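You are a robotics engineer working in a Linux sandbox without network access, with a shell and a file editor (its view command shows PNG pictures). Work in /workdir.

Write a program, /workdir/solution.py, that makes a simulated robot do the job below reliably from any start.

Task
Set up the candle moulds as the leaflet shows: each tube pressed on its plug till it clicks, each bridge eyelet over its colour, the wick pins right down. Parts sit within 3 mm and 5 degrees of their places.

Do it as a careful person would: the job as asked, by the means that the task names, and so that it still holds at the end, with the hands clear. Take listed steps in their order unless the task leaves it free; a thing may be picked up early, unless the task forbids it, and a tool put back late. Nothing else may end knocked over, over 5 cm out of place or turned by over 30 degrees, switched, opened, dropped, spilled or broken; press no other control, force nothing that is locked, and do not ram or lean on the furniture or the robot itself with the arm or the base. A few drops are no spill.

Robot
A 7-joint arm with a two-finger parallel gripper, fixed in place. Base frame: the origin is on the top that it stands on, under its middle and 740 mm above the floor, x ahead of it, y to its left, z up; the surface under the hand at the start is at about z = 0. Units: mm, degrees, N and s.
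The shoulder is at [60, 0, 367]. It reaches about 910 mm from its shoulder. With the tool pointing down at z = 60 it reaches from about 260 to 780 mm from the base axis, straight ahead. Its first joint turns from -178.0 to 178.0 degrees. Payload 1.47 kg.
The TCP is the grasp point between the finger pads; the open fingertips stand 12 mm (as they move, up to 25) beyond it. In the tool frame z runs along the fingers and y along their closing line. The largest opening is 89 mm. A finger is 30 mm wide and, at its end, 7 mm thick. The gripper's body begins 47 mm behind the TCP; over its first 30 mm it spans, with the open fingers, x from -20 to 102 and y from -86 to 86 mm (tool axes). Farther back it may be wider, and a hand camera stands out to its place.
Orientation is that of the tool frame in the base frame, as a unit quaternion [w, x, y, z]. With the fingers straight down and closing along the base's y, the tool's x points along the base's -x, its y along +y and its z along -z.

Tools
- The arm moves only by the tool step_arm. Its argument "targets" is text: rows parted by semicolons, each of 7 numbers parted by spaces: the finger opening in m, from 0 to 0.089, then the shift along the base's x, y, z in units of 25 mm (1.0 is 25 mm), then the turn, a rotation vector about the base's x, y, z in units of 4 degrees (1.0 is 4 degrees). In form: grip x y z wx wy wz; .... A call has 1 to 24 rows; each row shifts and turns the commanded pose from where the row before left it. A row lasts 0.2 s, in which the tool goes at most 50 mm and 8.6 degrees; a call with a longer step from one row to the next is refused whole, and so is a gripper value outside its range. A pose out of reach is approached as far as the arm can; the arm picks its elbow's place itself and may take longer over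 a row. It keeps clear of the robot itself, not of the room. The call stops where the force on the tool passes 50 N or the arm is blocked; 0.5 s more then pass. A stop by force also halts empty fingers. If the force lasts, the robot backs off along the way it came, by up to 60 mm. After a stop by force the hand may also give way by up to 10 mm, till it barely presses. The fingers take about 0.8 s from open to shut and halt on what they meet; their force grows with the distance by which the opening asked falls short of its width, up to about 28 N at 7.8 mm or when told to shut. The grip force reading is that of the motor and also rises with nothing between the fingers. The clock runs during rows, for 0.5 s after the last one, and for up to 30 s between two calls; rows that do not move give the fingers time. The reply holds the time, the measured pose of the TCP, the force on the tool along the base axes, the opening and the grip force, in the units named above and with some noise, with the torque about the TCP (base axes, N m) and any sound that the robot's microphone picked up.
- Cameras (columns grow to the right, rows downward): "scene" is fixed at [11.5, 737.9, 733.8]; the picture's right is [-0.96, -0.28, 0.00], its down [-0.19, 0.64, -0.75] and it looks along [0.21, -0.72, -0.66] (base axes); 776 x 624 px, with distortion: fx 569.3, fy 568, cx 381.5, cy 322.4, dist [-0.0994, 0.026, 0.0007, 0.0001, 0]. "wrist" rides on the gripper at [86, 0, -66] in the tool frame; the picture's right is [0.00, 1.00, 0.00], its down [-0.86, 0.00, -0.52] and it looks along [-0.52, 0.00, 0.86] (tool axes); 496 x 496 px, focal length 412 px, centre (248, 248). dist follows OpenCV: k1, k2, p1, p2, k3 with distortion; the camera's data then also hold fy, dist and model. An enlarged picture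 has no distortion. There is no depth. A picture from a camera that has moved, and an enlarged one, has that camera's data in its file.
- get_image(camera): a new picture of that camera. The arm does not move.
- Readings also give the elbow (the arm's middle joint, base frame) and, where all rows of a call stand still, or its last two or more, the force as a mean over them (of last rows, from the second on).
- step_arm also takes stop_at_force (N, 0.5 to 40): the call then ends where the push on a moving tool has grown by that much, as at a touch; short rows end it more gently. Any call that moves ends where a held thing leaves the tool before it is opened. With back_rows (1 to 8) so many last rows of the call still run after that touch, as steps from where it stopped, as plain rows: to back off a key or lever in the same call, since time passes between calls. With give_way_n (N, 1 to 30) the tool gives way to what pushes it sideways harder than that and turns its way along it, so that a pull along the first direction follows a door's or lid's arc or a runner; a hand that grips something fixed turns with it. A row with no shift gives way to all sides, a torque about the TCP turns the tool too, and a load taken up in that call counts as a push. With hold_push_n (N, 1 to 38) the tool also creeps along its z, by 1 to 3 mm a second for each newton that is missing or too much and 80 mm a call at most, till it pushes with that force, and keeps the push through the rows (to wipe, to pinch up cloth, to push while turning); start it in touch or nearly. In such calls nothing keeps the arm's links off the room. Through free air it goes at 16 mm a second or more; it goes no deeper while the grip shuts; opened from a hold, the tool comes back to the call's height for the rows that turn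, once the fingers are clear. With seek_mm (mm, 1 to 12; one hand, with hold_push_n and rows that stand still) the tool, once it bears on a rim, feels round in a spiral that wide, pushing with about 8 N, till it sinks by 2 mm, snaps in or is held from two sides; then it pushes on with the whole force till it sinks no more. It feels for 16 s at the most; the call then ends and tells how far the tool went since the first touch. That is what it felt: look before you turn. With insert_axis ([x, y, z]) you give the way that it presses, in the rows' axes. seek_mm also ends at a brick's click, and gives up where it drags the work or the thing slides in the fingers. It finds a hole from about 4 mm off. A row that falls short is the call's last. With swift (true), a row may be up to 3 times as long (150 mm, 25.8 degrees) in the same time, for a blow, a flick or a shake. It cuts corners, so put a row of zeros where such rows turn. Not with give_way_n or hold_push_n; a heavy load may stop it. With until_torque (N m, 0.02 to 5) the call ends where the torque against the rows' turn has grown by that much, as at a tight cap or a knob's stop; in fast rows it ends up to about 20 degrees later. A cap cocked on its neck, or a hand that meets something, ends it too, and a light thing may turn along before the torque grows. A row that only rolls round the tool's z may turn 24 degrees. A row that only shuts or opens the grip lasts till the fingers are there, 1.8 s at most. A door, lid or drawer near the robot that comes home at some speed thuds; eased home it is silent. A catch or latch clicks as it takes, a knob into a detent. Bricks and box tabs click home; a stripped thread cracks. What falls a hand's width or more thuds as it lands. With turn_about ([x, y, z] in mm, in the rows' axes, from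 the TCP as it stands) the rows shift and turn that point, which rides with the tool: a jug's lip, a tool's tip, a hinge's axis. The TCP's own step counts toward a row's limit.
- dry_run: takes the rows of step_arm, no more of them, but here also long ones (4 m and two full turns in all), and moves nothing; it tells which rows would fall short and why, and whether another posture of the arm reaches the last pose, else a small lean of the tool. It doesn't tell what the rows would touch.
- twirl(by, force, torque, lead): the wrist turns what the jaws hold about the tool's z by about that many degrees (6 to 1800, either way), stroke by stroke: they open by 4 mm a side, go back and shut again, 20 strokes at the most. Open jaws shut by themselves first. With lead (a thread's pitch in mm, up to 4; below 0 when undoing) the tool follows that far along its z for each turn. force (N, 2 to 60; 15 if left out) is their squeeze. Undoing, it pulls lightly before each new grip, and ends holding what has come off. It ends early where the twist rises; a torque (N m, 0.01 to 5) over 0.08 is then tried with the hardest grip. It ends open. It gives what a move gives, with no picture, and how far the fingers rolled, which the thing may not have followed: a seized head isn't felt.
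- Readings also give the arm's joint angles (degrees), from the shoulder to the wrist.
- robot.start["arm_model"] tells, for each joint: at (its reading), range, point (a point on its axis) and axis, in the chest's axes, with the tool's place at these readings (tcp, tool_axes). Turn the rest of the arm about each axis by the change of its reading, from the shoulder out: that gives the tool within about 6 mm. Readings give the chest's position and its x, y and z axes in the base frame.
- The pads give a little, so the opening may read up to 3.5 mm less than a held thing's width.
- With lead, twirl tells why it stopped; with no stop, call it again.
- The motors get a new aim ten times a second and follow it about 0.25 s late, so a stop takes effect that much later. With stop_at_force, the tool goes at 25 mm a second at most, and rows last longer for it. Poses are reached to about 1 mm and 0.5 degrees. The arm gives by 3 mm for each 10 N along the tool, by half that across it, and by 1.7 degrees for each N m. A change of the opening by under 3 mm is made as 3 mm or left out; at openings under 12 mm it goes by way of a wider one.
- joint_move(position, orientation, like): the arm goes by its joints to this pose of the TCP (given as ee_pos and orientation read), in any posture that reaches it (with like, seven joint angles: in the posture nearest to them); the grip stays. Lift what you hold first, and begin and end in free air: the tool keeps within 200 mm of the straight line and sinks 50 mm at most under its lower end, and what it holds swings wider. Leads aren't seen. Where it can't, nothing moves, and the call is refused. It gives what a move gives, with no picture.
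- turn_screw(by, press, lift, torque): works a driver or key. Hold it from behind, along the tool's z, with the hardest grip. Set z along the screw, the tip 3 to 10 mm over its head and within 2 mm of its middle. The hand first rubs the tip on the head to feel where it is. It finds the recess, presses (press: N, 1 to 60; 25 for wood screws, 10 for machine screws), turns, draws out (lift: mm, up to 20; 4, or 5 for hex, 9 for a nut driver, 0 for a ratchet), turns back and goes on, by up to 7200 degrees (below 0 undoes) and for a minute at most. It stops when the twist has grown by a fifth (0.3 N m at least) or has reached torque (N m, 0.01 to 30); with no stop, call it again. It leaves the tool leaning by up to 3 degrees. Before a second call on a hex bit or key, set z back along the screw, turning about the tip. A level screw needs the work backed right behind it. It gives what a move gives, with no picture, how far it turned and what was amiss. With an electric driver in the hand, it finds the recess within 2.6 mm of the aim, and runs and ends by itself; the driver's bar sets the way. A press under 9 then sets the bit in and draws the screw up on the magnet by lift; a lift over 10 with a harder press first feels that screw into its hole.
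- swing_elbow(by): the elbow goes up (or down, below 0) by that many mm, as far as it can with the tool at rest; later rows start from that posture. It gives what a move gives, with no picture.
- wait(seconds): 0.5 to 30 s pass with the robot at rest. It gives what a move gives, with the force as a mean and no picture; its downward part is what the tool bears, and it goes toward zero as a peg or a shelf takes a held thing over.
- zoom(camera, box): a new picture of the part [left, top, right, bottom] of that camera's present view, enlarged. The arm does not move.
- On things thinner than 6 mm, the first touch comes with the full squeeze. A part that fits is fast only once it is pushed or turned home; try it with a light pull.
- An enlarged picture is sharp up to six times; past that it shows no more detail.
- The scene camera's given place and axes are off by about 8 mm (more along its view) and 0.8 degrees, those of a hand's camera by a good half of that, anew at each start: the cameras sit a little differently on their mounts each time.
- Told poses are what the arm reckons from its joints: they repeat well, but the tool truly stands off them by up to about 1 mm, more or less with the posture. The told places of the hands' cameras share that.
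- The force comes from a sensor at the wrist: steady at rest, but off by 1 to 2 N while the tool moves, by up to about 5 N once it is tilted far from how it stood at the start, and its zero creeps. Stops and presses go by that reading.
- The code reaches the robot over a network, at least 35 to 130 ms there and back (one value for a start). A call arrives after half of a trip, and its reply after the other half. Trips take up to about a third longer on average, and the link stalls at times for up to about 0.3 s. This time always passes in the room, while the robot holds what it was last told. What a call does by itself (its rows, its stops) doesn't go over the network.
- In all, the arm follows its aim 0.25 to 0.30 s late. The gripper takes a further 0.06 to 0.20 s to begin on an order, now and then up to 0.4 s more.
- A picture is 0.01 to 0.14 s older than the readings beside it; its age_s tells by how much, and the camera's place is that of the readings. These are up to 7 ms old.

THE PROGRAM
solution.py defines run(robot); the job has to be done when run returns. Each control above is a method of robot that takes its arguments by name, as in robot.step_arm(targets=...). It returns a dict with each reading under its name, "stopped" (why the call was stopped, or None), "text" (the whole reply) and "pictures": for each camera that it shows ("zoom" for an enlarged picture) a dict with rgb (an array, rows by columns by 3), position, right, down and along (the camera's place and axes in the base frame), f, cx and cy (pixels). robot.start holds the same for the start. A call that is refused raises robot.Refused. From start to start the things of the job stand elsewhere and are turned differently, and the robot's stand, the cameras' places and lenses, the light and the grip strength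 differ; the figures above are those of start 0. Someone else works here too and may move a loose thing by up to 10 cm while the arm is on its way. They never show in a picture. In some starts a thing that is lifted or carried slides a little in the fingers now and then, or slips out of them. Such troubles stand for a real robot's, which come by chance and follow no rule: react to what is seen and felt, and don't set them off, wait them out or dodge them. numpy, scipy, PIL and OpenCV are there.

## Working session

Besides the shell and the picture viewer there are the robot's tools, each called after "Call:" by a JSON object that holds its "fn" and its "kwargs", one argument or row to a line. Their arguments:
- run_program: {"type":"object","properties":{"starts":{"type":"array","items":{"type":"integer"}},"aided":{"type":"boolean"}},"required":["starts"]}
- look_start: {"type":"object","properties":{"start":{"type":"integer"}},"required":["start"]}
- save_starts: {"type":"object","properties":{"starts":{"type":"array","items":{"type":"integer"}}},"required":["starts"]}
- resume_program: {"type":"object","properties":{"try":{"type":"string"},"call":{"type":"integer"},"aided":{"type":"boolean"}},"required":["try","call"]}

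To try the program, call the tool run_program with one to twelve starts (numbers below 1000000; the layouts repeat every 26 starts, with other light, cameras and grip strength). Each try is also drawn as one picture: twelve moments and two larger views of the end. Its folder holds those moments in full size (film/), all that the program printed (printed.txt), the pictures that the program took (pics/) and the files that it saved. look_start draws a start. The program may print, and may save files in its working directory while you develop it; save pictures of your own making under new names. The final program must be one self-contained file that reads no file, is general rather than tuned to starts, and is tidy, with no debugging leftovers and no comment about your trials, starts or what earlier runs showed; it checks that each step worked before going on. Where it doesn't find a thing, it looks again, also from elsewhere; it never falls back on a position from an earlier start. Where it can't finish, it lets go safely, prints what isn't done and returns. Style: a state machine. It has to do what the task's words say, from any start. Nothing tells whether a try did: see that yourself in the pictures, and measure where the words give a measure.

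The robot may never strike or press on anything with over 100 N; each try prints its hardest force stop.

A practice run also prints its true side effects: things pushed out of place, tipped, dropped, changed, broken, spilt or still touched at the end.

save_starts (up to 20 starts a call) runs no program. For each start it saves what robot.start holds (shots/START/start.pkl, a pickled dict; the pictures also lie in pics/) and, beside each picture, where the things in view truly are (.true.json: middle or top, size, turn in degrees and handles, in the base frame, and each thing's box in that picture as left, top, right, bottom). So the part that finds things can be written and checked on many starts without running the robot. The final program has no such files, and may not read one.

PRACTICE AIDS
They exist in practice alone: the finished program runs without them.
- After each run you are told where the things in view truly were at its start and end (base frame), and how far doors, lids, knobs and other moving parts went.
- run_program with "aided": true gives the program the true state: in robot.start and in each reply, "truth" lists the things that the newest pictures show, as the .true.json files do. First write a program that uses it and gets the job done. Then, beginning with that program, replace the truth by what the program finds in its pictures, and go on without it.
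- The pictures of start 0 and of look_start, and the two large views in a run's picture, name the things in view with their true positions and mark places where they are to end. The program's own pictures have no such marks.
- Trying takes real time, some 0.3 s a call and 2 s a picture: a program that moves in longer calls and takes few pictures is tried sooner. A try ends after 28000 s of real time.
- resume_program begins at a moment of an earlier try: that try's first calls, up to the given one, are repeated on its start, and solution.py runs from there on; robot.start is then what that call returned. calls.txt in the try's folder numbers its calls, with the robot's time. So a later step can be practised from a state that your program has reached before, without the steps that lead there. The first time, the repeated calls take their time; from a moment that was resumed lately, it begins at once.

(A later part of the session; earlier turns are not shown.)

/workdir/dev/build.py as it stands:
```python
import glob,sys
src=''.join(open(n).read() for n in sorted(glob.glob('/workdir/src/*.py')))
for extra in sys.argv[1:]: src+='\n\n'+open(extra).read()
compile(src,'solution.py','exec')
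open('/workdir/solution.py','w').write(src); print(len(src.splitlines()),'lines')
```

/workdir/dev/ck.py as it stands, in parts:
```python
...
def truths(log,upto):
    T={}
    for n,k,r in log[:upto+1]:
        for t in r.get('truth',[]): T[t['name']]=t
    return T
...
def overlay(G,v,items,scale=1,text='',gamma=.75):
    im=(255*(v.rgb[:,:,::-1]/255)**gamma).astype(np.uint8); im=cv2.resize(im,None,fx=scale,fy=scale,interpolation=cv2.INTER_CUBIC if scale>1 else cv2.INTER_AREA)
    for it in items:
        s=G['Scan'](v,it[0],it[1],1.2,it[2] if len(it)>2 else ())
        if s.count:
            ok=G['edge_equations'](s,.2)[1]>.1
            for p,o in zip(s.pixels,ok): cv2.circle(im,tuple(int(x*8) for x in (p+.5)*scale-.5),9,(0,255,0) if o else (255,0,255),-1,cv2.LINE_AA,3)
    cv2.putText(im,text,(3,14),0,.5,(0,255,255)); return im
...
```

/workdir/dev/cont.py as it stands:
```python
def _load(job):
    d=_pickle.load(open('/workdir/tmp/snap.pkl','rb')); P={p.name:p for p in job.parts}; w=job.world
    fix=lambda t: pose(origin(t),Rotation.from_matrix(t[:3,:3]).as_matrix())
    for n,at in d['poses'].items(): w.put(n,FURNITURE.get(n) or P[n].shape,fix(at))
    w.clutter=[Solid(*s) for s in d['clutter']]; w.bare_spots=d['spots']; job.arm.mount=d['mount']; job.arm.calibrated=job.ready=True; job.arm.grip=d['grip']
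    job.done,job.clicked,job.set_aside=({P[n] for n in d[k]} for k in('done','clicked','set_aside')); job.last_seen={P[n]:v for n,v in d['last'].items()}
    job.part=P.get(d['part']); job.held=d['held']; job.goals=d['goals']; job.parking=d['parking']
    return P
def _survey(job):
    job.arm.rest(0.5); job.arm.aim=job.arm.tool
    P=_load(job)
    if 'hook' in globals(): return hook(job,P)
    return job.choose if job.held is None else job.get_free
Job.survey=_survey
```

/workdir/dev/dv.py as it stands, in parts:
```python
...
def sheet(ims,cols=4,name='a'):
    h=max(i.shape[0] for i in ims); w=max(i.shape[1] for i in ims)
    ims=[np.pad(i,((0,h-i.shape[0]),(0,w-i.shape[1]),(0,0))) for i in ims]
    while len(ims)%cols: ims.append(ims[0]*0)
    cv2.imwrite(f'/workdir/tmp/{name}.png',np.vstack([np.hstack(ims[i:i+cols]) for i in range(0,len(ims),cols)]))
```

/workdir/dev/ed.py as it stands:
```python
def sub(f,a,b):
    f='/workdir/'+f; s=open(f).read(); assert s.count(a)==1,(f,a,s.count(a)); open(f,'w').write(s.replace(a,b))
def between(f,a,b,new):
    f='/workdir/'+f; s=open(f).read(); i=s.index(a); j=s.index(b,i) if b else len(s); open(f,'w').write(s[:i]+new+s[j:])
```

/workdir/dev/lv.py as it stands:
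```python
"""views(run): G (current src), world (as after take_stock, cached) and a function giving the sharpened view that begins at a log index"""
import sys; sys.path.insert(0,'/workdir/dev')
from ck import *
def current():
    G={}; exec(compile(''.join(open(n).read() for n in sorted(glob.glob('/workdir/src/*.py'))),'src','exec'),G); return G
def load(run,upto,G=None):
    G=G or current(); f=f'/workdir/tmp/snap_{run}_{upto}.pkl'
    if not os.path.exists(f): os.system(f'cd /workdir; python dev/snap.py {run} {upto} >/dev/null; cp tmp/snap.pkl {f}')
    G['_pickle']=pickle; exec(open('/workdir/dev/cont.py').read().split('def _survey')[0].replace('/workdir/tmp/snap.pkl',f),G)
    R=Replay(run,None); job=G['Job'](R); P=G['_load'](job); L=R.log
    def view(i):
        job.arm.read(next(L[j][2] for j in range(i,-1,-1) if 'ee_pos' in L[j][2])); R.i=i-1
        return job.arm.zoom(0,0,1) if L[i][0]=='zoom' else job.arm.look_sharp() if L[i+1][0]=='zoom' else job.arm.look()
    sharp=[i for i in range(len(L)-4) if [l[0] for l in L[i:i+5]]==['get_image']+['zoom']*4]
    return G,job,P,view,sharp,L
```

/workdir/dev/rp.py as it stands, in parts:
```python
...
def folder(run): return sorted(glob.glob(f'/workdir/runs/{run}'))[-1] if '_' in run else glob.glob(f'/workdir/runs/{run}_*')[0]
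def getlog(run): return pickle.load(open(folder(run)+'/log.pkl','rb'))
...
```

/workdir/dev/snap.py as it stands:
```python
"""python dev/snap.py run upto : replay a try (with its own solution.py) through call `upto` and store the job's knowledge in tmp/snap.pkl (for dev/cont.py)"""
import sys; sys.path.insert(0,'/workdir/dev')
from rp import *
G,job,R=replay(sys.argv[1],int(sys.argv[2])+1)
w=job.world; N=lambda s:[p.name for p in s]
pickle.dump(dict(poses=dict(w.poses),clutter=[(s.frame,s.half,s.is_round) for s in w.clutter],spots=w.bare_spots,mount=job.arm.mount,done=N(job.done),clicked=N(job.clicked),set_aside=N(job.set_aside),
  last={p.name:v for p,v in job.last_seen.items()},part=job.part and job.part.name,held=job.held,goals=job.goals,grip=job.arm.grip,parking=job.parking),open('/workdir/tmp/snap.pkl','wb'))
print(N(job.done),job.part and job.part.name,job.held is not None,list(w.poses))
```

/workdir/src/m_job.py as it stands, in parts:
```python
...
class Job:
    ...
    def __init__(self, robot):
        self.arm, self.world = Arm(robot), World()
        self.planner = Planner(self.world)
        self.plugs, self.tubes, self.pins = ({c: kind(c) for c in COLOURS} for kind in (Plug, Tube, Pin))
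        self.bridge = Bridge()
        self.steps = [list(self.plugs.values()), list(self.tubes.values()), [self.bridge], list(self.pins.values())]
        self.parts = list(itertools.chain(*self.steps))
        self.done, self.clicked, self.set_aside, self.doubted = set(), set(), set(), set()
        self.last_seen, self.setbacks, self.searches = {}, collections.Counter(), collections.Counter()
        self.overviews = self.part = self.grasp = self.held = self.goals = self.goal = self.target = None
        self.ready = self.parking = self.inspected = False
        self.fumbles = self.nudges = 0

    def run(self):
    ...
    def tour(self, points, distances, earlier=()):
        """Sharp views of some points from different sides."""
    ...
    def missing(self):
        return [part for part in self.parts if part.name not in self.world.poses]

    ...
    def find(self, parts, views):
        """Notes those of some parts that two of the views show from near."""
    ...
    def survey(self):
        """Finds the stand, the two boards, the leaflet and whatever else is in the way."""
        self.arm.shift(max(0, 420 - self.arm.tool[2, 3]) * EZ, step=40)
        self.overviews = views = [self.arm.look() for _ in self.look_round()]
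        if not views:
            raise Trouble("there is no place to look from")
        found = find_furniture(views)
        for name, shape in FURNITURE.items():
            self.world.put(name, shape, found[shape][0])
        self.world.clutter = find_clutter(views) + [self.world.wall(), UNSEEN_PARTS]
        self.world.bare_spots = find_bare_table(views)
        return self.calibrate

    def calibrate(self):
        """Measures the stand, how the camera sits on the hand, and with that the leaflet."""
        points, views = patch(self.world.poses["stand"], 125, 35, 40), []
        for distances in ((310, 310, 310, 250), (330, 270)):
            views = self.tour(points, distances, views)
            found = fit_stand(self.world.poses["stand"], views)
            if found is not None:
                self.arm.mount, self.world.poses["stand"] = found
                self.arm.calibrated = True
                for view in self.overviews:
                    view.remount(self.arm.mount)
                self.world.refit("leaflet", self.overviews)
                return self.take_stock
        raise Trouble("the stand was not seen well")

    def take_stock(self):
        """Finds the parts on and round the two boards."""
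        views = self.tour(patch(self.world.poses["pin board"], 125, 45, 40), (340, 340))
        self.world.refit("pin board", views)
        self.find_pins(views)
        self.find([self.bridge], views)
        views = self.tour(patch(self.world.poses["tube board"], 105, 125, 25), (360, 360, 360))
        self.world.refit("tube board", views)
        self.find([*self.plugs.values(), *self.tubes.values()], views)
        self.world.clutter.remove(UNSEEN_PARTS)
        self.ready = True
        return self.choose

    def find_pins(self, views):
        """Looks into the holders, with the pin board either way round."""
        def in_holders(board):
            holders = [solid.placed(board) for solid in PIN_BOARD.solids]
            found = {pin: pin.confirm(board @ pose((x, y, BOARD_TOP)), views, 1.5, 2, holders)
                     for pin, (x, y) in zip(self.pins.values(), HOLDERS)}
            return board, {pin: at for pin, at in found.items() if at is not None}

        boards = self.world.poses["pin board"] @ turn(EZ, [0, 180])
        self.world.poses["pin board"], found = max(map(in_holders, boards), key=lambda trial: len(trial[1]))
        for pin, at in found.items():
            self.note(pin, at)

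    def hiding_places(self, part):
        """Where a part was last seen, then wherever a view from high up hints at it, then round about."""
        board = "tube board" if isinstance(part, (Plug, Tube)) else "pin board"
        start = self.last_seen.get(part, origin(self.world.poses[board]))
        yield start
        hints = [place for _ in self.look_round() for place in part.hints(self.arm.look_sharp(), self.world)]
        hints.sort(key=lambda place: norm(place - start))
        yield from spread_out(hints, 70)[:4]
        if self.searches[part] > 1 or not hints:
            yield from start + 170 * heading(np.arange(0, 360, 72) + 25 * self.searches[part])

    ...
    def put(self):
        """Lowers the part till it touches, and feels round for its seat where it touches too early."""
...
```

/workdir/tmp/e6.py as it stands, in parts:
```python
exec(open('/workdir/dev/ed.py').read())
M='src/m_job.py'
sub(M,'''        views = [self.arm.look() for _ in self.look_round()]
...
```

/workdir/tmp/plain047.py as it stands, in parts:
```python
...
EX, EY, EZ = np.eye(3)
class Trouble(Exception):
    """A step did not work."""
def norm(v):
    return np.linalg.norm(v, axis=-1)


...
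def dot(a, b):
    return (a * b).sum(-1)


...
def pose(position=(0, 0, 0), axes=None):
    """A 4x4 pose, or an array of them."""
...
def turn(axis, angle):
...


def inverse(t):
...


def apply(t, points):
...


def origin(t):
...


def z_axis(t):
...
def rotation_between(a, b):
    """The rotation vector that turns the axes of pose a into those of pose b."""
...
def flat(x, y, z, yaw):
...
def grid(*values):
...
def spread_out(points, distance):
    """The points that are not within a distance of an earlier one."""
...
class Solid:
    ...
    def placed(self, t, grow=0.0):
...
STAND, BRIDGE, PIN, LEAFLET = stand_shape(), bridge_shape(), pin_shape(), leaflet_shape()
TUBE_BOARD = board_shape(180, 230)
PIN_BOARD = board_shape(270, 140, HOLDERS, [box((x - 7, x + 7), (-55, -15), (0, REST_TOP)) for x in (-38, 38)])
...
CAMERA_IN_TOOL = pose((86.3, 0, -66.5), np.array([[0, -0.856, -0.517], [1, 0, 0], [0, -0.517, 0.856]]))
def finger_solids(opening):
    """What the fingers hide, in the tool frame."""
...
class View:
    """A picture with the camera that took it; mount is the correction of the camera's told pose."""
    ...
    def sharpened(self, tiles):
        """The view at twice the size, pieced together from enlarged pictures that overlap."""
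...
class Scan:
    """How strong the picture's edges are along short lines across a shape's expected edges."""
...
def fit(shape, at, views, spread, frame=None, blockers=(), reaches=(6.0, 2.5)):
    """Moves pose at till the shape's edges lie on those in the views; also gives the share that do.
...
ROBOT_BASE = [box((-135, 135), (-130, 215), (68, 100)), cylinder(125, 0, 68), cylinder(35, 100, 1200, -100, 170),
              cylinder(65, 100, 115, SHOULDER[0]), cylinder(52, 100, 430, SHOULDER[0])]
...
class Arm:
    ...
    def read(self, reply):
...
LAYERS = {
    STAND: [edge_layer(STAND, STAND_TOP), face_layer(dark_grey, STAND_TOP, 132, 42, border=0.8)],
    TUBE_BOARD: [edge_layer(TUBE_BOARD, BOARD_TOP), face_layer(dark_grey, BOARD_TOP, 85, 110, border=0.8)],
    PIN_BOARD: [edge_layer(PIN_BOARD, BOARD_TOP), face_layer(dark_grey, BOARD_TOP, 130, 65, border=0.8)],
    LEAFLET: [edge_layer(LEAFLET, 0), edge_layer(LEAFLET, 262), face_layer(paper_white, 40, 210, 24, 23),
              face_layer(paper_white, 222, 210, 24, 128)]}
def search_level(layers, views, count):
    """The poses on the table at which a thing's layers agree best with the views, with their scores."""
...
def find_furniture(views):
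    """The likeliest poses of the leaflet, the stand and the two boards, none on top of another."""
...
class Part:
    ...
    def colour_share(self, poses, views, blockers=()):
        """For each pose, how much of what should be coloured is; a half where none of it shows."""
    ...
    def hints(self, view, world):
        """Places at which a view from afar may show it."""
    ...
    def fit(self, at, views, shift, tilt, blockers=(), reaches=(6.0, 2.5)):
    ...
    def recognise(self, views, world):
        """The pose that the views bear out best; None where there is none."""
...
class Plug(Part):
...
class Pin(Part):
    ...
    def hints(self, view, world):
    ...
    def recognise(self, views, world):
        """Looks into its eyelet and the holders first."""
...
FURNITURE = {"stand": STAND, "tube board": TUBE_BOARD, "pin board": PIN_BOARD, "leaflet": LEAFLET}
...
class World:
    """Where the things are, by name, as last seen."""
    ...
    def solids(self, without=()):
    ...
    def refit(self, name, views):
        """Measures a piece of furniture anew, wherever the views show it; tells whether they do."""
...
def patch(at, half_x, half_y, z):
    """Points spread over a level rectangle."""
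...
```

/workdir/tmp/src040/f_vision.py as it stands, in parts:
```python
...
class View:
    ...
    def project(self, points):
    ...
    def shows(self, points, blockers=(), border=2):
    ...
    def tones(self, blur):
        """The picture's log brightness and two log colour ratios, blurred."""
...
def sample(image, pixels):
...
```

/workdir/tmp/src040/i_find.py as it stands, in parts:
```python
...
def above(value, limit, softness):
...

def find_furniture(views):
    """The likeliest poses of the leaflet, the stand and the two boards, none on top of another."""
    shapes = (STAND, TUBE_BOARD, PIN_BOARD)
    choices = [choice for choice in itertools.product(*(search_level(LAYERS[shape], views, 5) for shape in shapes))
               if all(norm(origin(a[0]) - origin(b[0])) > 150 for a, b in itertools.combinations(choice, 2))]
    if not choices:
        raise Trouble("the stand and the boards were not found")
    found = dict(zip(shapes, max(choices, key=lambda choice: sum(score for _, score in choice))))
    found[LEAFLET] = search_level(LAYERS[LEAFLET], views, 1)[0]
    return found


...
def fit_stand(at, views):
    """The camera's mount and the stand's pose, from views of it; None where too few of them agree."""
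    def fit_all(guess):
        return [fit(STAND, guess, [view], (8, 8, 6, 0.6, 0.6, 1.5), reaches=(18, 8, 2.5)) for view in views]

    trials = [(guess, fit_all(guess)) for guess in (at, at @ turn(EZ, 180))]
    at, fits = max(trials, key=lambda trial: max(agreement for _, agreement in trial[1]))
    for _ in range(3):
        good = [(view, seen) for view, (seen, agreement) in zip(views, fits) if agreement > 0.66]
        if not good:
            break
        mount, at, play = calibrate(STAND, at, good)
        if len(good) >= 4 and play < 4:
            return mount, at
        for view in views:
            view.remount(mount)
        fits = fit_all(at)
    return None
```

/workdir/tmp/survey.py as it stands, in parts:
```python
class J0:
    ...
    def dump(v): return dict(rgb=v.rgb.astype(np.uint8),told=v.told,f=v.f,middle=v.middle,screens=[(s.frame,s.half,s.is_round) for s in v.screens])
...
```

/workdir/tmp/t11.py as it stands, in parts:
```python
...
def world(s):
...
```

View /workdir/runs/047_start1003/film.png

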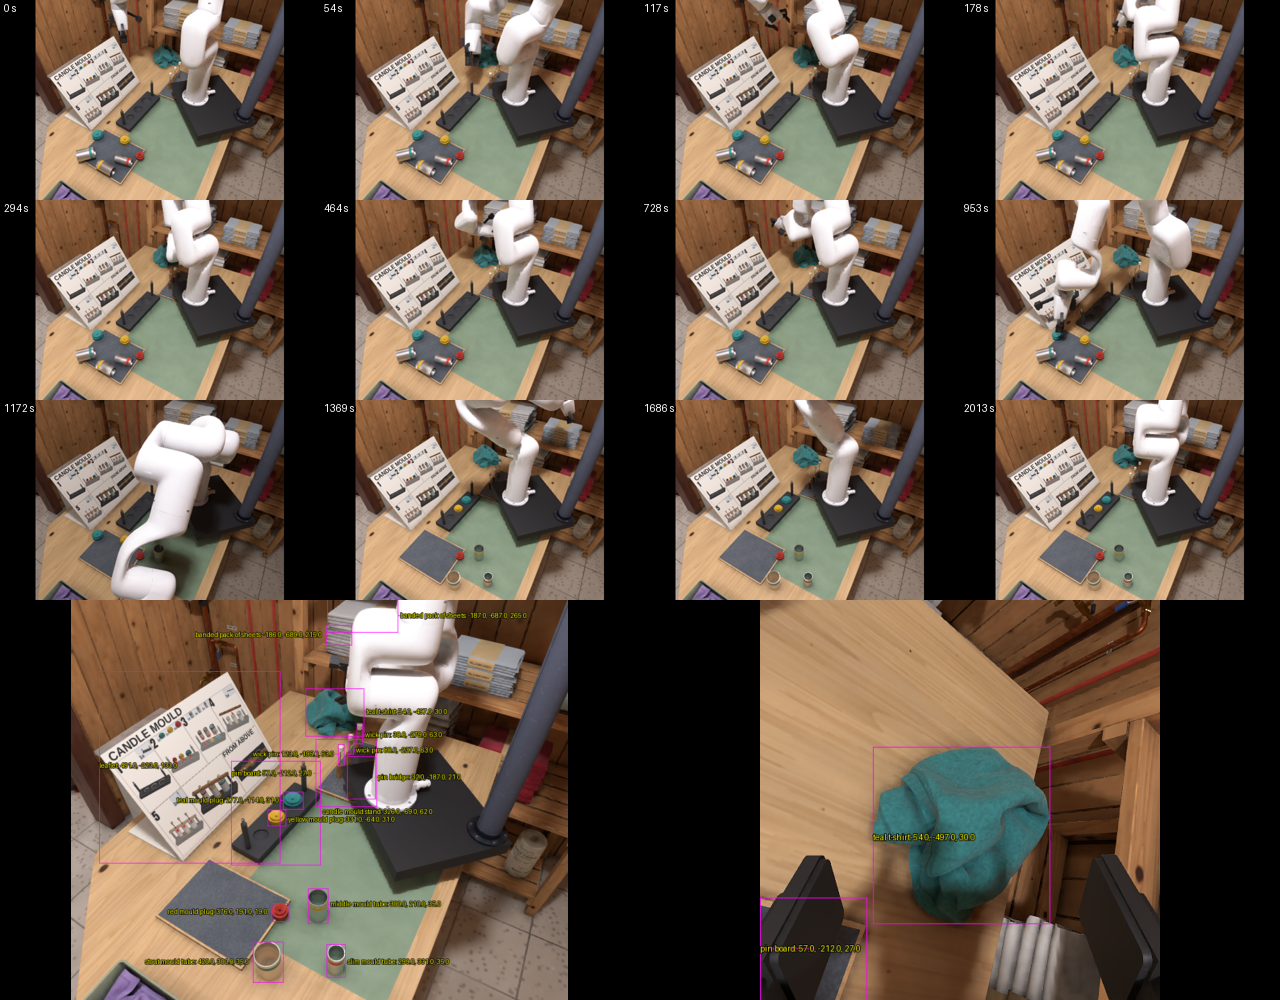

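```bash
cd /workdir && ls runs/047_start1003/pics | grep png | sort -n | head -8 | tr '\n' ' '; cat runs/047_start1003/pics/062_wrist.json | tr -d ' \n' | cut -c1-400; echo; sed -n 1,46p src/i_find.py; sed -n 94,118p src/i_find.py; sed -n 1,12p src/f_vision.py; sed -n 52,60p src/f_vision.py; cat dev/rp.py | head -50
```

```text
000_scene.png 000_wrist.png 005_wrist.png 008_wrist.png 012_wrist.png 015_wrist.png 019_wrist.png 023_wrist.png {"position":[29.3,-426.1,308.1],"right":[-0.8624,0.4504,0.2311],"down":[0.4949,0.6544,0.5716],"along":[0.1063,0.6073,-0.7874],"f":411.9,"cx":248.0,"cy":248.0,"age_s":0.044}



# ---------------------------------------------------------------- finding the large, level things

CELL, MAP_CORNER, MAP_CELLS = 3.0, np.array([-300.0, -960.0]), (400, 640)


def above(value, limit, softness):
    return np.clip(0.5 + (value - limit) / (2 * softness), 0, 1)


def edge_feature(tones):
    """The doubled angle of the edge in each cell, as a complex number of length up to one."""
    across, down = np.gradient(tones * [1, 1.5, 1.5], axis=(0, 1))
    doubled = ((across + 1j * down) ** 2).sum(-1)
    return doubled / (np.abs(doubled) + 0.06 ** 2)


def dark_grey(tones):
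    return above(tones[..., 2], -0.1, 0.06) * above(-tones[..., 0], -4.85, 0.2)


def paper_white(tones):
    return above(tones[..., 2], -0.16, 0.06) * above(tones[..., 0], 4.95, 0.25)


def level_map(views, z, feature):
    """A feature of the views, laid on the level plane at height z."""
    x, y = np.indices(MAP_CELLS) * CELL + MAP_CORNER[:, None, None]
    points = np.dstack([x, y, np.full(MAP_CELLS, z)])
    total, weights = 0, 0.01
    for view in views:
        shown = np.kron(view.shows(points[2::4, 2::4], border=6), np.ones((4, 4)))
        weight = shown * ((view.eye[2] - z) / norm(points - view.eye)) ** 4
        total = total + weight * feature(sample(view.tones(1.0), view.project(points)))
        weights = weights + weight
    return total / weights


def edge_layer(shape, z):
    """A shape's edges at height z, as a layer: the feature, its height, points, weights and how fast they turn."""
    points, tangents = shape.edges(np.array([0.0, -300.0, 3000.0]))
    near = np.abs(points[:, 2] - z) < 4
    return edge_feature, z, points[near], -np.exp(2j * np.radians(bearing(tangents[near]))) / near.sum(), 2


def find_clutter(views):
    """Boxes round the large heaps of coloured cloth."""
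    def vivid(tones):
        return ((tones[..., 2] > 0.22) | (tones[..., 1] < -0.35)).astype(float)

    mask = ndimage.binary_opening(ndimage.binary_closing(level_map(views, 45, vivid) > 0.5, iterations=3), iterations=4)
    labels, count = ndimage.label(mask)
    heaps = []
    for label in range(1, count + 1):
        points = np.argwhere(labels == label) * CELL + MAP_CORNER
        if len(points) * CELL ** 2 > 5000:
            (x, y), (length, width), yaw = cv2.minAreaRect(points.astype(np.float32))
            heaps.append(Solid(flat(x, y, 38, yaw), (length / 2 + 18, width / 2 + 18, 38), False))
    return heaps


def find_bare_table(views):
    """Places where the table lies bare all round."""
    def wood_or_mat(tones):
        return ((tones[..., 2] < -0.12) & (tones[..., 2] > -0.6)).astype(float)

    clear = ndimage.distance_transform_edt(level_map(views, 0, wood_or_mat) > 0.5) * CELL
    cells = np.argwhere(clear[::10, ::10] > 55) * 10
    return np.column_stack([cells * CELL + MAP_CORNER, np.zeros(len(cells))])


# ---------------------------------------------------------------- pictures

CAMERA_IN_TOOL = pose((86.3, 0, -66.5), np.array([[0, -0.856, -0.517], [1, 0, 0], [0, -0.517, 0.856]]))


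def finger_solids(opening):
    """What the fingers hide, in the tool frame."""
    face, tip = opening / 2, finger_reach(opening)
    return [box((-17, 17), (side * (face - 0.7), side * (face + thick)), (tip + low, tip + high))
            for side in (-1, 1) for thick, low, high in ((8.5, -14, 0.8), (15, -42, -10), (45, -75, -36))]

    def tones(self, blur):
        """The picture's log brightness and two log colour ratios, blurred."""
        blur = 0.8 * 1.4 ** round(np.log(blur / 0.8) / np.log(1.4))
        if blur not in self.cache:
            r, g, b = np.moveaxis(np.log(cv2.GaussianBlur(self.rgb, (0, 0), blur) + 8), -1, 0)
            self.cache[blur] = np.dstack([(r + g + b) / 3, r - g, b - g])
        return self.cache[blur]

    def sharpened(self, tiles):
"""replay(run, upto=None, src=None) re-runs a try offline with the solution.py stored in its folder (or the current src)"""
import pickle,glob,os,sys,cv2,numpy as np
np.set_printoptions(precision=2,suppress=True,linewidth=170)
class End(BaseException): pass
def folder(run): return sorted(glob.glob(f'/workdir/runs/{run}'))[-1] if '_' in run else glob.glob(f'/workdir/runs/{run}_*')[0]
def getlog(run): return pickle.load(open(folder(run)+'/log.pkl','rb'))
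class Replay:
    replay=1
    class Refused(Exception): pass
    def __init__(s,run,upto):
        s.dir=folder(run); s.log=getlog(run); s.i=0; s.upto=upto; s.files={}
        files=[f for f in sorted(glob.glob(s.dir+'/pics/*.png'),key=lambda f:int(os.path.basename(f).split('_')[0])) if not os.path.basename(f).startswith('000')]
        k=0
        for i,(n,kw,r) in enumerate(s.log):
            if i and r.get('pictures'): s.files[i]=files[k] if k<len(files) else None; k+=1
        s.start=s.log[0][2]; s.start=dict(s.start,pictures={})
    def reply(s,i):
        r=dict(s.log[i][2])
        if r.get('pictures'): r['pictures']={k:dict(p,rgb=cv2.imread(s.files[i])[:,:,::-1]) for k,p in r['pictures'].items()}
        return r
    def __getattr__(s,name):
        def f(**kw):
            s.i+=1
            if s.i>=min(len(s.log),s.upto or 1e9): raise End()
            if s.log[s.i][0]!=name: print('DIVERGED',s.i,name,s.log[s.i][0]); raise End()
            if 'refused' in s.log[s.i][2]: raise s.Refused(s.log[s.i][2]['refused'])
            return s.reply(s.i)
        return f
def replay(run,upto=None,current=False):
    G={}; src=open('/workdir/solution.py' if current else folder(run)+'/solution.py').read(); exec(compile(src,'sol','exec'),G)
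    R=Replay(run,upto); job=G['Job'](R); R.job=job
    try: job.run()
    except End: pass
    return G,job,R
def truth(log,name):
    return [(i,r['time_s'],t) for i,(n,k,r) in enumerate(log) for t in r.get('truth',[]) if t['name']==name]
```

```bash
cd /workdir && cat > dev/sv.py <<'E'
"""survey views from saved pictures, and true furniture by layout"""
import sys,json; sys.path.insert(0,'/workdir/dev')
from lv import *
G=current(); globals().update({k:v for k,v in G.items() if not k.startswith('__') and k!='run'})
def pic(f,mount=None,opening=88.9,slack=5.0):
    p=json.load(open(f[:-4]+'.json')); p['rgb']=cv2.imread(f)[:,:,::-1]; v=View(p,mount)
    tool=v.told@inverse(CAMERA_IN_TOOL); v.screens=[s.placed(tool,slack) for s in finger_solids(opening)]+ROBOT_BASE; return v
def files(run,kind='wrist'): return [f for f in sorted(glob.glob(folder(run)+f'/pics/*{kind}.png'),key=lambda f:int(os.path.basename(f).split('_')[0])) if '/000_' not in f]
def survey(run): return [pic(f) for f in files(run)[:5]]
def layouts():
    f='/workdir/tmp/layouts.pkl'
    if not os.path.exists(f):
        D={}
        for l in sorted(glob.glob('/workdir/runs/0[34]*/log.pkl')):
            run=l.split('/')[-2]; T=truths(getlog(run),100); d=D.setdefault(int(run.split('start')[1])%26,{})
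            for n,tn in (('stand','candle mould stand'),('tube board',)*2,('pin board',)*2,('leaflet',)*2):
                if tn in T: d.setdefault(n,flat(*T[tn]['centre'][:2],0,T[tn]['yaw'])@pose((0,-97.5*(n=='leaflet'),0)))
        pickle.dump(D,open(f,'wb'))
    return pickle.load(open(f,'rb'))
RUNS=[d.split('/')[-1] for d in sorted(glob.glob('/workdir/runs/0[3-9]*_start*')) if d.split('/')[-1][:3]>='034' and d.split('/')[-1][:3] not in('037','041','042','043','044','045') and glob.glob(d+'/pics/*wrist.png')]
E
cat > tmp/t44.py <<'E'
import sys; sys.path.insert(0,'/workdir/dev')
from sv import *
from multiprocessing import Pool
D=layouts()
def one(run):
    V=survey(run); T=D[int(run.split('start')[1])%26]; o={}
    for n,shape in FURNITURE.items():
        c=search_level(LAYERS[shape],V,8)
        if n not in T: continue
        ok=[s for a,s in c if norm(origin(a-T[n]))<30]; bad=[s for a,s in c if norm(origin(a-T[n]))>=30]
        o[n]=(max(ok,default=0),max(bad))
    return run,o
if __name__=='__main__':
    R=Pool(4).map(one,RUNS); print(len(R))
    for n in FURNITURE:
        r=sorted([(o[n][0]-o[n][1],run,*o[n]) for run,o in R if n in o])
        print(n,'median true %.2f false %.2f'%(np.median([x[2] for x in r]),np.median([x[3] for x in r])),*[f'{x[1][9:]}:{x[2]:.2f}/{x[3]:.2f}' for x in r[:7]])
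E
time python tmp/t44.py 2>&1 | tail -8 | cut -c1-250; python - <<'E'
import sys; sys.path.insert(0,'/workdir/dev')
from sv import *
V=survey('047_start1003'); f=find_furniture(V)
for n,s in FURNITURE.items(): print(n,origin(f[s][0]),f[s][1])
sheet([overlay(G,v,[(s,f[s][0]) for s in f],.65,gamma=1) for v in V],3)
E
```

```text
  File "/workdir/tmp/t44.py", line 14, in <module>
    R=Pool(4).map(one,RUNS); print(len(R))
    return self._map_async(func, iterable, mapstar, chunksize).get()
           ~~~~~~~~~~~~~~~~~~~~~~~~~~~~~~~~~~~~~~~~~~~~~~~~~~~~~~~^^
    raise self._value
TypeError: unsupported operand type(s) for -: 'float' and 'dict'
stand [336. -72.   0.] 1.079528570175171
tube board [  48. -510.    0.] 0.9025275707244873
pin board [  66. -219.    0.] 0.907689094543457
leaflet [ 429. -156.    0.] 2.2965407371520996
real	0m25.593s
user	0m47.084s
sys	0m1.344s
```

View /workdir/tmp/a.png

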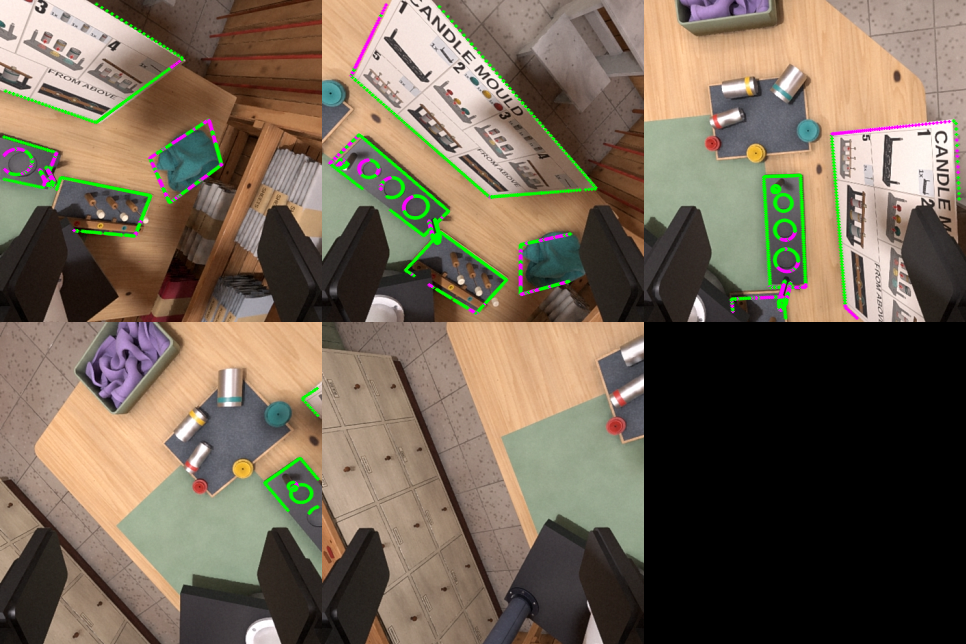

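```bash
cd /workdir; sed -i 's#tmp/layouts.pkl#tmp/furniture.pkl#' dev/sv.py; nproc; time python tmp/t44.py 2>&1 | tail -8 | cut -c1-250
```

```text
2
39
stand median true 1.13 false 0.90 30:0.89/1.01 17:0.85/0.95 55:0.96/1.01 82:0.99/1.03 10:0.95/0.96 25:0.98/0.96 8:0.96/0.92
tube board median true 1.11 false 0.86 1003:0.88/0.90 19:0.96/0.89 24:0.99/0.89 17:0.93/0.83 15:0.96/0.85 22:1.06/0.93 74:0.96/0.81
pin board median true 1.06 false 0.85 68:0.95/0.92 20:0.98/0.92 81:1.05/0.99 24:1.03/0.91 1004:0.92/0.80 1003:0.91/0.79 1002:1.05/0.93
leaflet median true 2.20 false 1.73 1001:2.22/2.11 11:2.08/1.95 81:1.67/1.49 13:2.07/1.88 21:1.83/1.60 82:1.83/1.58 103:2.49/2.24
real	2m32.131s
user	4m31.274s
sys	0m6.102s
```

```bash
cd /workdir && sed -n 174,219p src/f_vision.py; cat > tmp/t45.py <<'E'
import sys; sys.path.insert(0,'/workdir/dev')
from sv import *
D=layouts(); rows=[]
for run in RUNS:
    V=survey(run); T=D[int(run.split('start')[1])%26]
    def med(at,hx,hy,z,q=50):
        x,y=grid(np.linspace(-hx,hx,15),np.linspace(-hy,hy,15)); P=apply(at,np.column_stack([x,y,0*x+z]))
        t=np.vstack([sample(v.tones(1.0),v.project(P))[v.shows(P)] for v in V]+[np.zeros((0,3))])
        if q!=50: t=t[t[:,0]>np.percentile(t[:,0],50)]
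        return np.median(t,0) if len(t) else np.full(3,np.nan)
    if len(T)<4: continue
    rows.append(np.concatenate([med(T['leaflet']@turn(EX,60)@pose((0,150,0)),180,120,0,75),med(T['tube board'],70,95,8),med(T['pin board'],115,50,8),med(T['stand'],115,28,25)]))
    if '1003' in run: print(run,rows[-1])
rows=np.array(rows)
for q in (0,10,50,90,100): print(q,np.nanpercentile(rows,q,axis=0))
r=rows[:,3:]-np.tile(rows[:,:3],3)
for q in (0,50,100): print('rel',q,np.nanpercentile(r,q,axis=0))
E
python tmp/t45.py 2>&1 | tail -12
```

```text
def edge_equations(scan, width):
    """Each edge point's offset from the seen edge (pixels), and its weight."""
    width = max(width * scan.per_mm, 1.0)
    offsets, trust = scan.nearest(width)
    return offsets, trust * np.exp(-0.5 * (offsets / width) ** 2) / (0.7 ** 2 + (0.12 * scan.per_mm) ** 2)


def agreeing(scan):
    """How many edge points lie on a seen edge, given that the camera may be a little off its place."""
    offsets, trust = scan.nearest(max(0.4 * scan.per_mm, 1.5))
    shifts = np.column_stack(grid(*[np.linspace(-0.6, 0.6, 5)] * 2)) * scan.per_mm
    near = np.abs(offsets - shifts @ scan.normals.T) < max(0.35 * scan.per_mm, 1.2)
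    return (near & (trust > 0.3)).sum(1).max()


def fit(shape, at, views, spread, frame=None, blockers=(), reaches=(6.0, 2.5)):
    """Moves pose at till the shape's edges lie on those in the views; also gives the share that do.

    spread is how far it may be off: a shift and a turn along the axes of frame.
    """
    frame = pose(origin(at)) if frame is None else frame
    spread = np.maximum(np.array(spread, float), 1e-4)

    def scan_all(reach):
        scans = [Scan(view, shape, at, reach, blockers) for view in views]
        return [scan for scan in scans if scan.count >= 5]

    total = np.zeros(6)
    for reach in reaches:
        scans = scan_all(reach)
        if scans:
            change = search_edges(scans, frame, spread * reach / reaches[0])
            motion = nudge(frame, change)
            at, frame, total = motion @ at, motion @ frame, total + change
    for width in (0.6, 0.45, 0.3, 0.3, 0.2, 0.2):
        scans = scan_all(1.2)
        if not scans:
            break
        slopes = np.vstack([scan.slopes(frame) for scan in scans])
        offsets, weights = np.hstack([edge_equations(scan, width) for scan in scans])
        normal = slopes.T @ (slopes * weights[:, None]) / 6 + np.diag(spread ** -2)
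        change = np.linalg.solve(normal, slopes.T @ (offsets * weights) / 6 - total / spread ** 2)
        motion = nudge(frame, change)
        at, frame, total = motion @ at, motion @ frame, total + change
    return at, sum(map(agreeing, scans)) / (sum(scan.count for scan in scans) + 4)

047_start1003 [ 5.41  0.08 -0.03  4.7  -0.    0.07  4.51  0.11 -0.04  4.55  0.04  0.04]
0 [ 5.1   0.01 -0.12  4.07 -0.07 -0.02  3.95 -0.05 -0.16  4.17 -0.03 -0.05]
10 [ 5.24  0.04 -0.07  4.46 -0.04  0.03  4.06 -0.01 -0.1   4.39 -0.    0.  ]
50 [ 5.34  0.07 -0.04  4.56 -0.01  0.06  4.4   0.06  0.    4.65  0.03  0.03]
90 [ 5.43  0.1  -0.02  4.66  0.02  0.08  4.52  0.16  0.07  4.75  0.06  0.05]
100 [ 5.49  0.16 -0.01  4.7   0.08  0.1   4.67  0.22  0.08  4.88  0.12  0.07]
rel 0 [-1.25 -0.1   0.05 -1.36 -0.07 -0.06 -1.07 -0.05  0.06]
rel 50 [-0.77 -0.08  0.1  -0.93 -0.01  0.06 -0.72 -0.04  0.07]
rel 100 [-0.66 -0.02  0.11 -0.77  0.11  0.1  -0.53 -0.02  0.08]
```

```bash
cd /workdir; cat > tmp/e7.py <<'E'
exec(open('/workdir/dev/ed.py').read())
sub('src/i_find.py','return above(tones[..., 2], -0.1, 0.06) * above(-tones[..., 0], -4.85, 0.2)','''light, red, blue = np.moveaxis(tones, -1, 0)
    return above(blue, -0.1, 0.06) * above(-blue, -0.22, 0.06) * above(red, -0.2, 0.08) * above(-light, -4.97, 0.15)''')
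E
python tmp/e7.py; cat > tmp/t46.py <<'E'
import sys,time; sys.path.insert(0,'/workdir/dev')
from sv import *
from multiprocessing import Pool
D=layouts()
def one(run):
    V=survey(run); T=D[int(run.split('start')[1])%26]; o={}
    for n,shape in FURNITURE.items():
        if n not in T: continue
        o[n]=[]
        for a,s in search_level(LAYERS[shape],V,5):
            per=[]
            for v in V:
                cnt=Scan(v,shape,a,1.2,()).count
                per.append((cnt,max(fit(shape,b,[v],(8,8,6,.6,.6,1.5),reaches=(16,6,2.5))[1] for b in ([a,a@turn(EZ,180)] if n=='stand' else [a])) if cnt>20 else 0))
            other=[m for m in T if m!=n and norm(origin(a-T[m]))<100]
            o[n].append((norm(origin(a-T[n]))<30,s,per,other,origin(a)))
    return run,o
if __name__=='__main__': pickle.dump(Pool(2).map(one,RUNS),open('/workdir/tmp/t46.pkl','wb'))
E
time python tmp/t46.py 2>&1 | tail -5; cat > tmp/t47.py <<'E'
import pickle,numpy as np
R=pickle.load(open('/workdir/tmp/t46.pkl','rb'))
def ag(per): p=np.array(per); return (p[:,0]*p[:,1]).sum()/(p[:,0].sum()+30)
for label,f in (('level',lambda c:c[1]),('fit',lambda c:ag(c[2])),('both',lambda c:c[1]+ag(c[2]))):
  for n in ('stand','tube board','pin board','leaflet'):
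    r=[(run,max([f(c) for c in o[n] if c[0]],default=0),max(f(c) for c in o[n] if not c[0])) for run,o in R if n in o]; r.sort(key=lambda x:x[1]-x[2])
    print(label,n,'median %.2f/%.2f'%(np.median([x[1] for x in r]),np.median([x[2] for x in r])),*[f'{x[0][9:]}:{x[1]:.2f}/{x[2]:.2f}' for x in r[:4]])
E
python tmp/t47.py
```

```text
level stand median 1.19/0.91 30:1.05/1.02 82:1.11/1.04 17:1.05/0.96 55:1.11/1.02
level tube board median 1.11/0.68 81:1.06/0.88 17:0.96/0.72 1002:1.03/0.78 14:1.03/0.76
level pin board median 1.06/0.86 81:1.05/1.04 1002:1.05/0.96 1003:0.91/0.82 20:0.98/0.89
level leaflet median 2.20/1.73 1001:2.22/2.11 11:2.08/1.95 81:1.67/1.49 13:2.07/1.88
fit stand median 0.93/0.46 9:0.91/0.49 25:0.95/0.53 103:0.95/0.52 1000:0.89/0.46
fit tube board median 0.79/0.64 11:0.74/0.73 17:0.71/0.67 81:0.67/0.63 68:0.79/0.76
fit pin board median 0.86/0.65 12:0.83/0.79 103:0.80/0.71 17:0.76/0.65 1003:0.83/0.71
fit leaflet median 0.88/0.56 94:0.58/0.56 99:0.89/0.83 68:0.56/0.50 25:0.89/0.77
both stand median 2.10/1.37 17:2.00/1.47 30:1.99/1.45 82:2.03/1.47 55:2.06/1.50
both tube board median 1.89/1.31 81:1.72/1.47 17:1.66/1.37 74:1.78/1.37 15:1.68/1.27
both pin board median 1.92/1.45 81:1.88/1.73 1002:1.93/1.62 24:1.93/1.58 1003:1.74/1.39
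both leaflet median 3.08/2.24 94:2.50/2.11 68:2.23/1.81 1001:3.09/2.62 13:2.88/2.38
real	7m58.673s
user	13m32.700s
sys	0m8.007s
```

```bash
cd /workdir && cat > tmp/e8.py <<'E'
exec(open('/workdir/dev/ed.py').read())
I,M='src/i_find.py','src/m_job.py'
between(I,'def find_furniture(views):','def find_clutter','''def fit_uncalibrated(shape, at, view):
    return fit(shape, at, [view], (8, 8, 6, 0.6, 0.6, 1.5), reaches=(18, 8, 2.5))


def candidates(shape, views, refuted):
    """Poses for a piece of furniture, scored by its layers and its edges, less where a near look refuted them."""
    for at, score in search_level(LAYERS[shape], views, 5):
        counts = np.array([Scan(view, shape, at, 1.2, ()).count for view in views])
        agreements = [max(fit_uncalibrated(shape, way, view)[1] for way in at @ turn(EZ, [0, 180][:1 + (shape is STAND)]))
                      for view in views]
        doubts = sum(other is shape and norm(origin(at) - place) < 50 for other, place in refuted)
        yield at, score + dot(counts, agreements) / (counts.sum() + 30) - 0.4 * doubts


def find_furniture(views, refuted):
    """The likeliest poses of the leaflet, the stand and the two boards, none on top of another."""
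    shapes = (STAND, TUBE_BOARD, PIN_BOARD)
    choices = [choice for choice in itertools.product(*(candidates(shape, views, refuted) for shape in shapes))
               if all(norm(origin(a[0]) - origin(b[0])) > 150 for a, b in itertools.combinations(choice, 2))]
    if not choices:
        raise Trouble("the stand and the boards were not found")
    found = dict(zip(shapes, max(choices, key=lambda choice: sum(score for _, score in choice))))
    found[LEAFLET] = max(candidates(LEAFLET, views, refuted), key=lambda candidate: candidate[1])
    return {shape: at for shape, (at, _) in found.items()}


''')
sub(I,'''        agreements = [max(fit_uncalibrated(shape, way, view)[1] for way in at @ turn(EZ, [0, 180][:1 + (shape is STAND)]))
                      for view in views]
''','''        ways = at @ turn(EZ, [0, 180] if shape is STAND else [0])
        agreements = [max(fit_uncalibrated(shape, way, view)[1] for way in ways) for view in views]
''')
sub(I,'return [fit(STAND, guess, [view], (8, 8, 6, 0.6, 0.6, 1.5), reaches=(18, 8, 2.5)) for view in views]','return [fit_uncalibrated(STAND, guess, view) for view in views]')
sub(I,'''    trials = [(guess, fit_all(guess)) for guess in (at, at @ turn(EZ, 180))]
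    at, fits = max(trials, key=lambda trial: max(agreement for _, agreement in trial[1]))''','''    ways = [(guess, fit_all(guess)) for guess in (at, at @ turn(EZ, 180))]
    at, fits = max(ways, key=lambda way: max(agreement for _, agreement in way[1]))''')
sub(M,'''        found = find_furniture(views)
        for name, shape in FURNITURE.items():
            self.world.put(name, shape, found[shape][0])''','''        found = find_furniture(views, self.refuted)
        for name, shape in FURNITURE.items():
            self.world.put(name, shape, found[shape])''')
sub(M,'''        raise Trouble("the stand was not seen well")
''','''        raise self.refute("stand")

    def refute(self, name):
        """Notes that a near look did not bear out where a piece of furniture is, and gives that as a trouble."""
        self.refuted.append((FURNITURE[name], origin(self.world.poses[name])))
        return Trouble(f"the {name} was not seen well")
''')
between(M,'''        self.world.refit("pin board", views)
''','''        self.world.clutter.remove''','''        self.world.refit("pin board", views)
        self.find_pins(views)
        self.find([self.bridge], views)
        if set(self.missing()).issuperset([self.bridge, *self.pins.values()]):
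            raise self.refute("pin board")
        views = self.tour(patch(self.world.poses["tube board"], 105, 125, 25), (360, 360, 360))
        self.world.refit("tube board", views)
        moulds = [*self.plugs.values(), *self.tubes.values()]
        self.find(moulds, views)
        if set(self.missing()).issuperset(moulds):
            raise self.refute("tube board")
''')
sub(M,'key=lambda trial: len(trial[1]))','key=lambda way: len(way[1]))')
sub(M,'''        self.fumbles = self.nudges = 0
''','''        self.fumbles, self.nudges, self.refuted = 0, 0, []
''')
sub(M,'''        """Where a part was last seen, then wherever a view from high up hints at it, then round about."""
        board = "tube board" if isinstance(part, (Plug, Tube)) else "pin board"
        start = self.last_seen.get(part, origin(self.world.poses[board]))
''','''        """Where a part was last seen, then wherever a view from high up hints at it, then round about."""
        board = origin(self.world.poses["tube board" if isinstance(part, (Plug, Tube)) else "pin board"])
        start = self.last_seen.get(part, board)
''')
sub(M,'''        hints.sort(key=lambda place: norm(place - start))
        yield from spread_out(hints, 70)[:4]''','''        hints.sort(key=lambda place: min(norm(place - start), norm(place - board) + 150))
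        yield from spread_out(hints, 70)[:2 + 2 * self.searches[part]]''')
E
python tmp/e8.py; sed -i 's/\btrials\b/options/g' src/g_space.py; python dev/lint.py
cat > tmp/t48.py <<'E'
import sys; sys.path.insert(0,'/workdir/dev')
from sv import *
run='047_start1003'; F=files(run); d=folder(run)+'/pics/'
def sharp(f,mount):
    n=int(os.path.basename(f).split('_')[0]); return pic(f,mount,slack=0).sharpened([pic(f'{d}{n+k:03d}_zoom.png',mount) for k in (1,2,3,4)])
V=survey(run); f=find_furniture(V,[]); w=World()
for n,s in FURNITURE.items(): w.put(n,s,f[s]); print(n,origin(f[s]))
mount,w.poses['stand']=fit_stand(f[STAND],[sharp(x,None) for x in F[5:9]]); print(origin(mount),rotation_between(np.eye(4),mount))
w.poses['tube board']=flat(48,-510,0,0)
p=Plug('red'); ims=[]
for i in [15]+list(range(23,36,3)):
    vs=[sharp(x,mount) for x in F[i:i+3]]; at=p.recognise(vs,w)
    print(i,F[i][-14:],None if at is None else (origin(at),z_axis(at),p.fit(at,vs,1,1,w.solids())[1],p.colour_share(at[None],vs,w.solids()),[Scan(v,p.shape,at,1.2,w.solids()).count for v in vs]))
E
python tmp/t48.py 2>&1 | tail -14 | cut -c1-200
```

```text
stand [336. -72.   0.]
tube board [498. 144.   0.]
pin board [  66. -219.    0.]
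leaflet [ 429. -156.    0.]
[ 1.24  2.3  -8.31] [-0.42 -0.6   0.25]
15 /119_wrist.png None
23 /184_wrist.png None
26 /212_wrist.png (array([-190.16, -463.7 ,   21.88]), array([-0.87,  0.49,  0.09]), np.float64(0.6222222222222222), array([0.94]), [84, 0, 0])
29 /237_wrist.png None
32 /262_wrist.png None
35 /290_wrist.png None
```

```bash
cd /workdir; python dev/build.py dev/wrap.py; df -h /workdir | tail -1
```

```text
2427 lines
/dev/vda        252G  5.6G   76G   7% /
```

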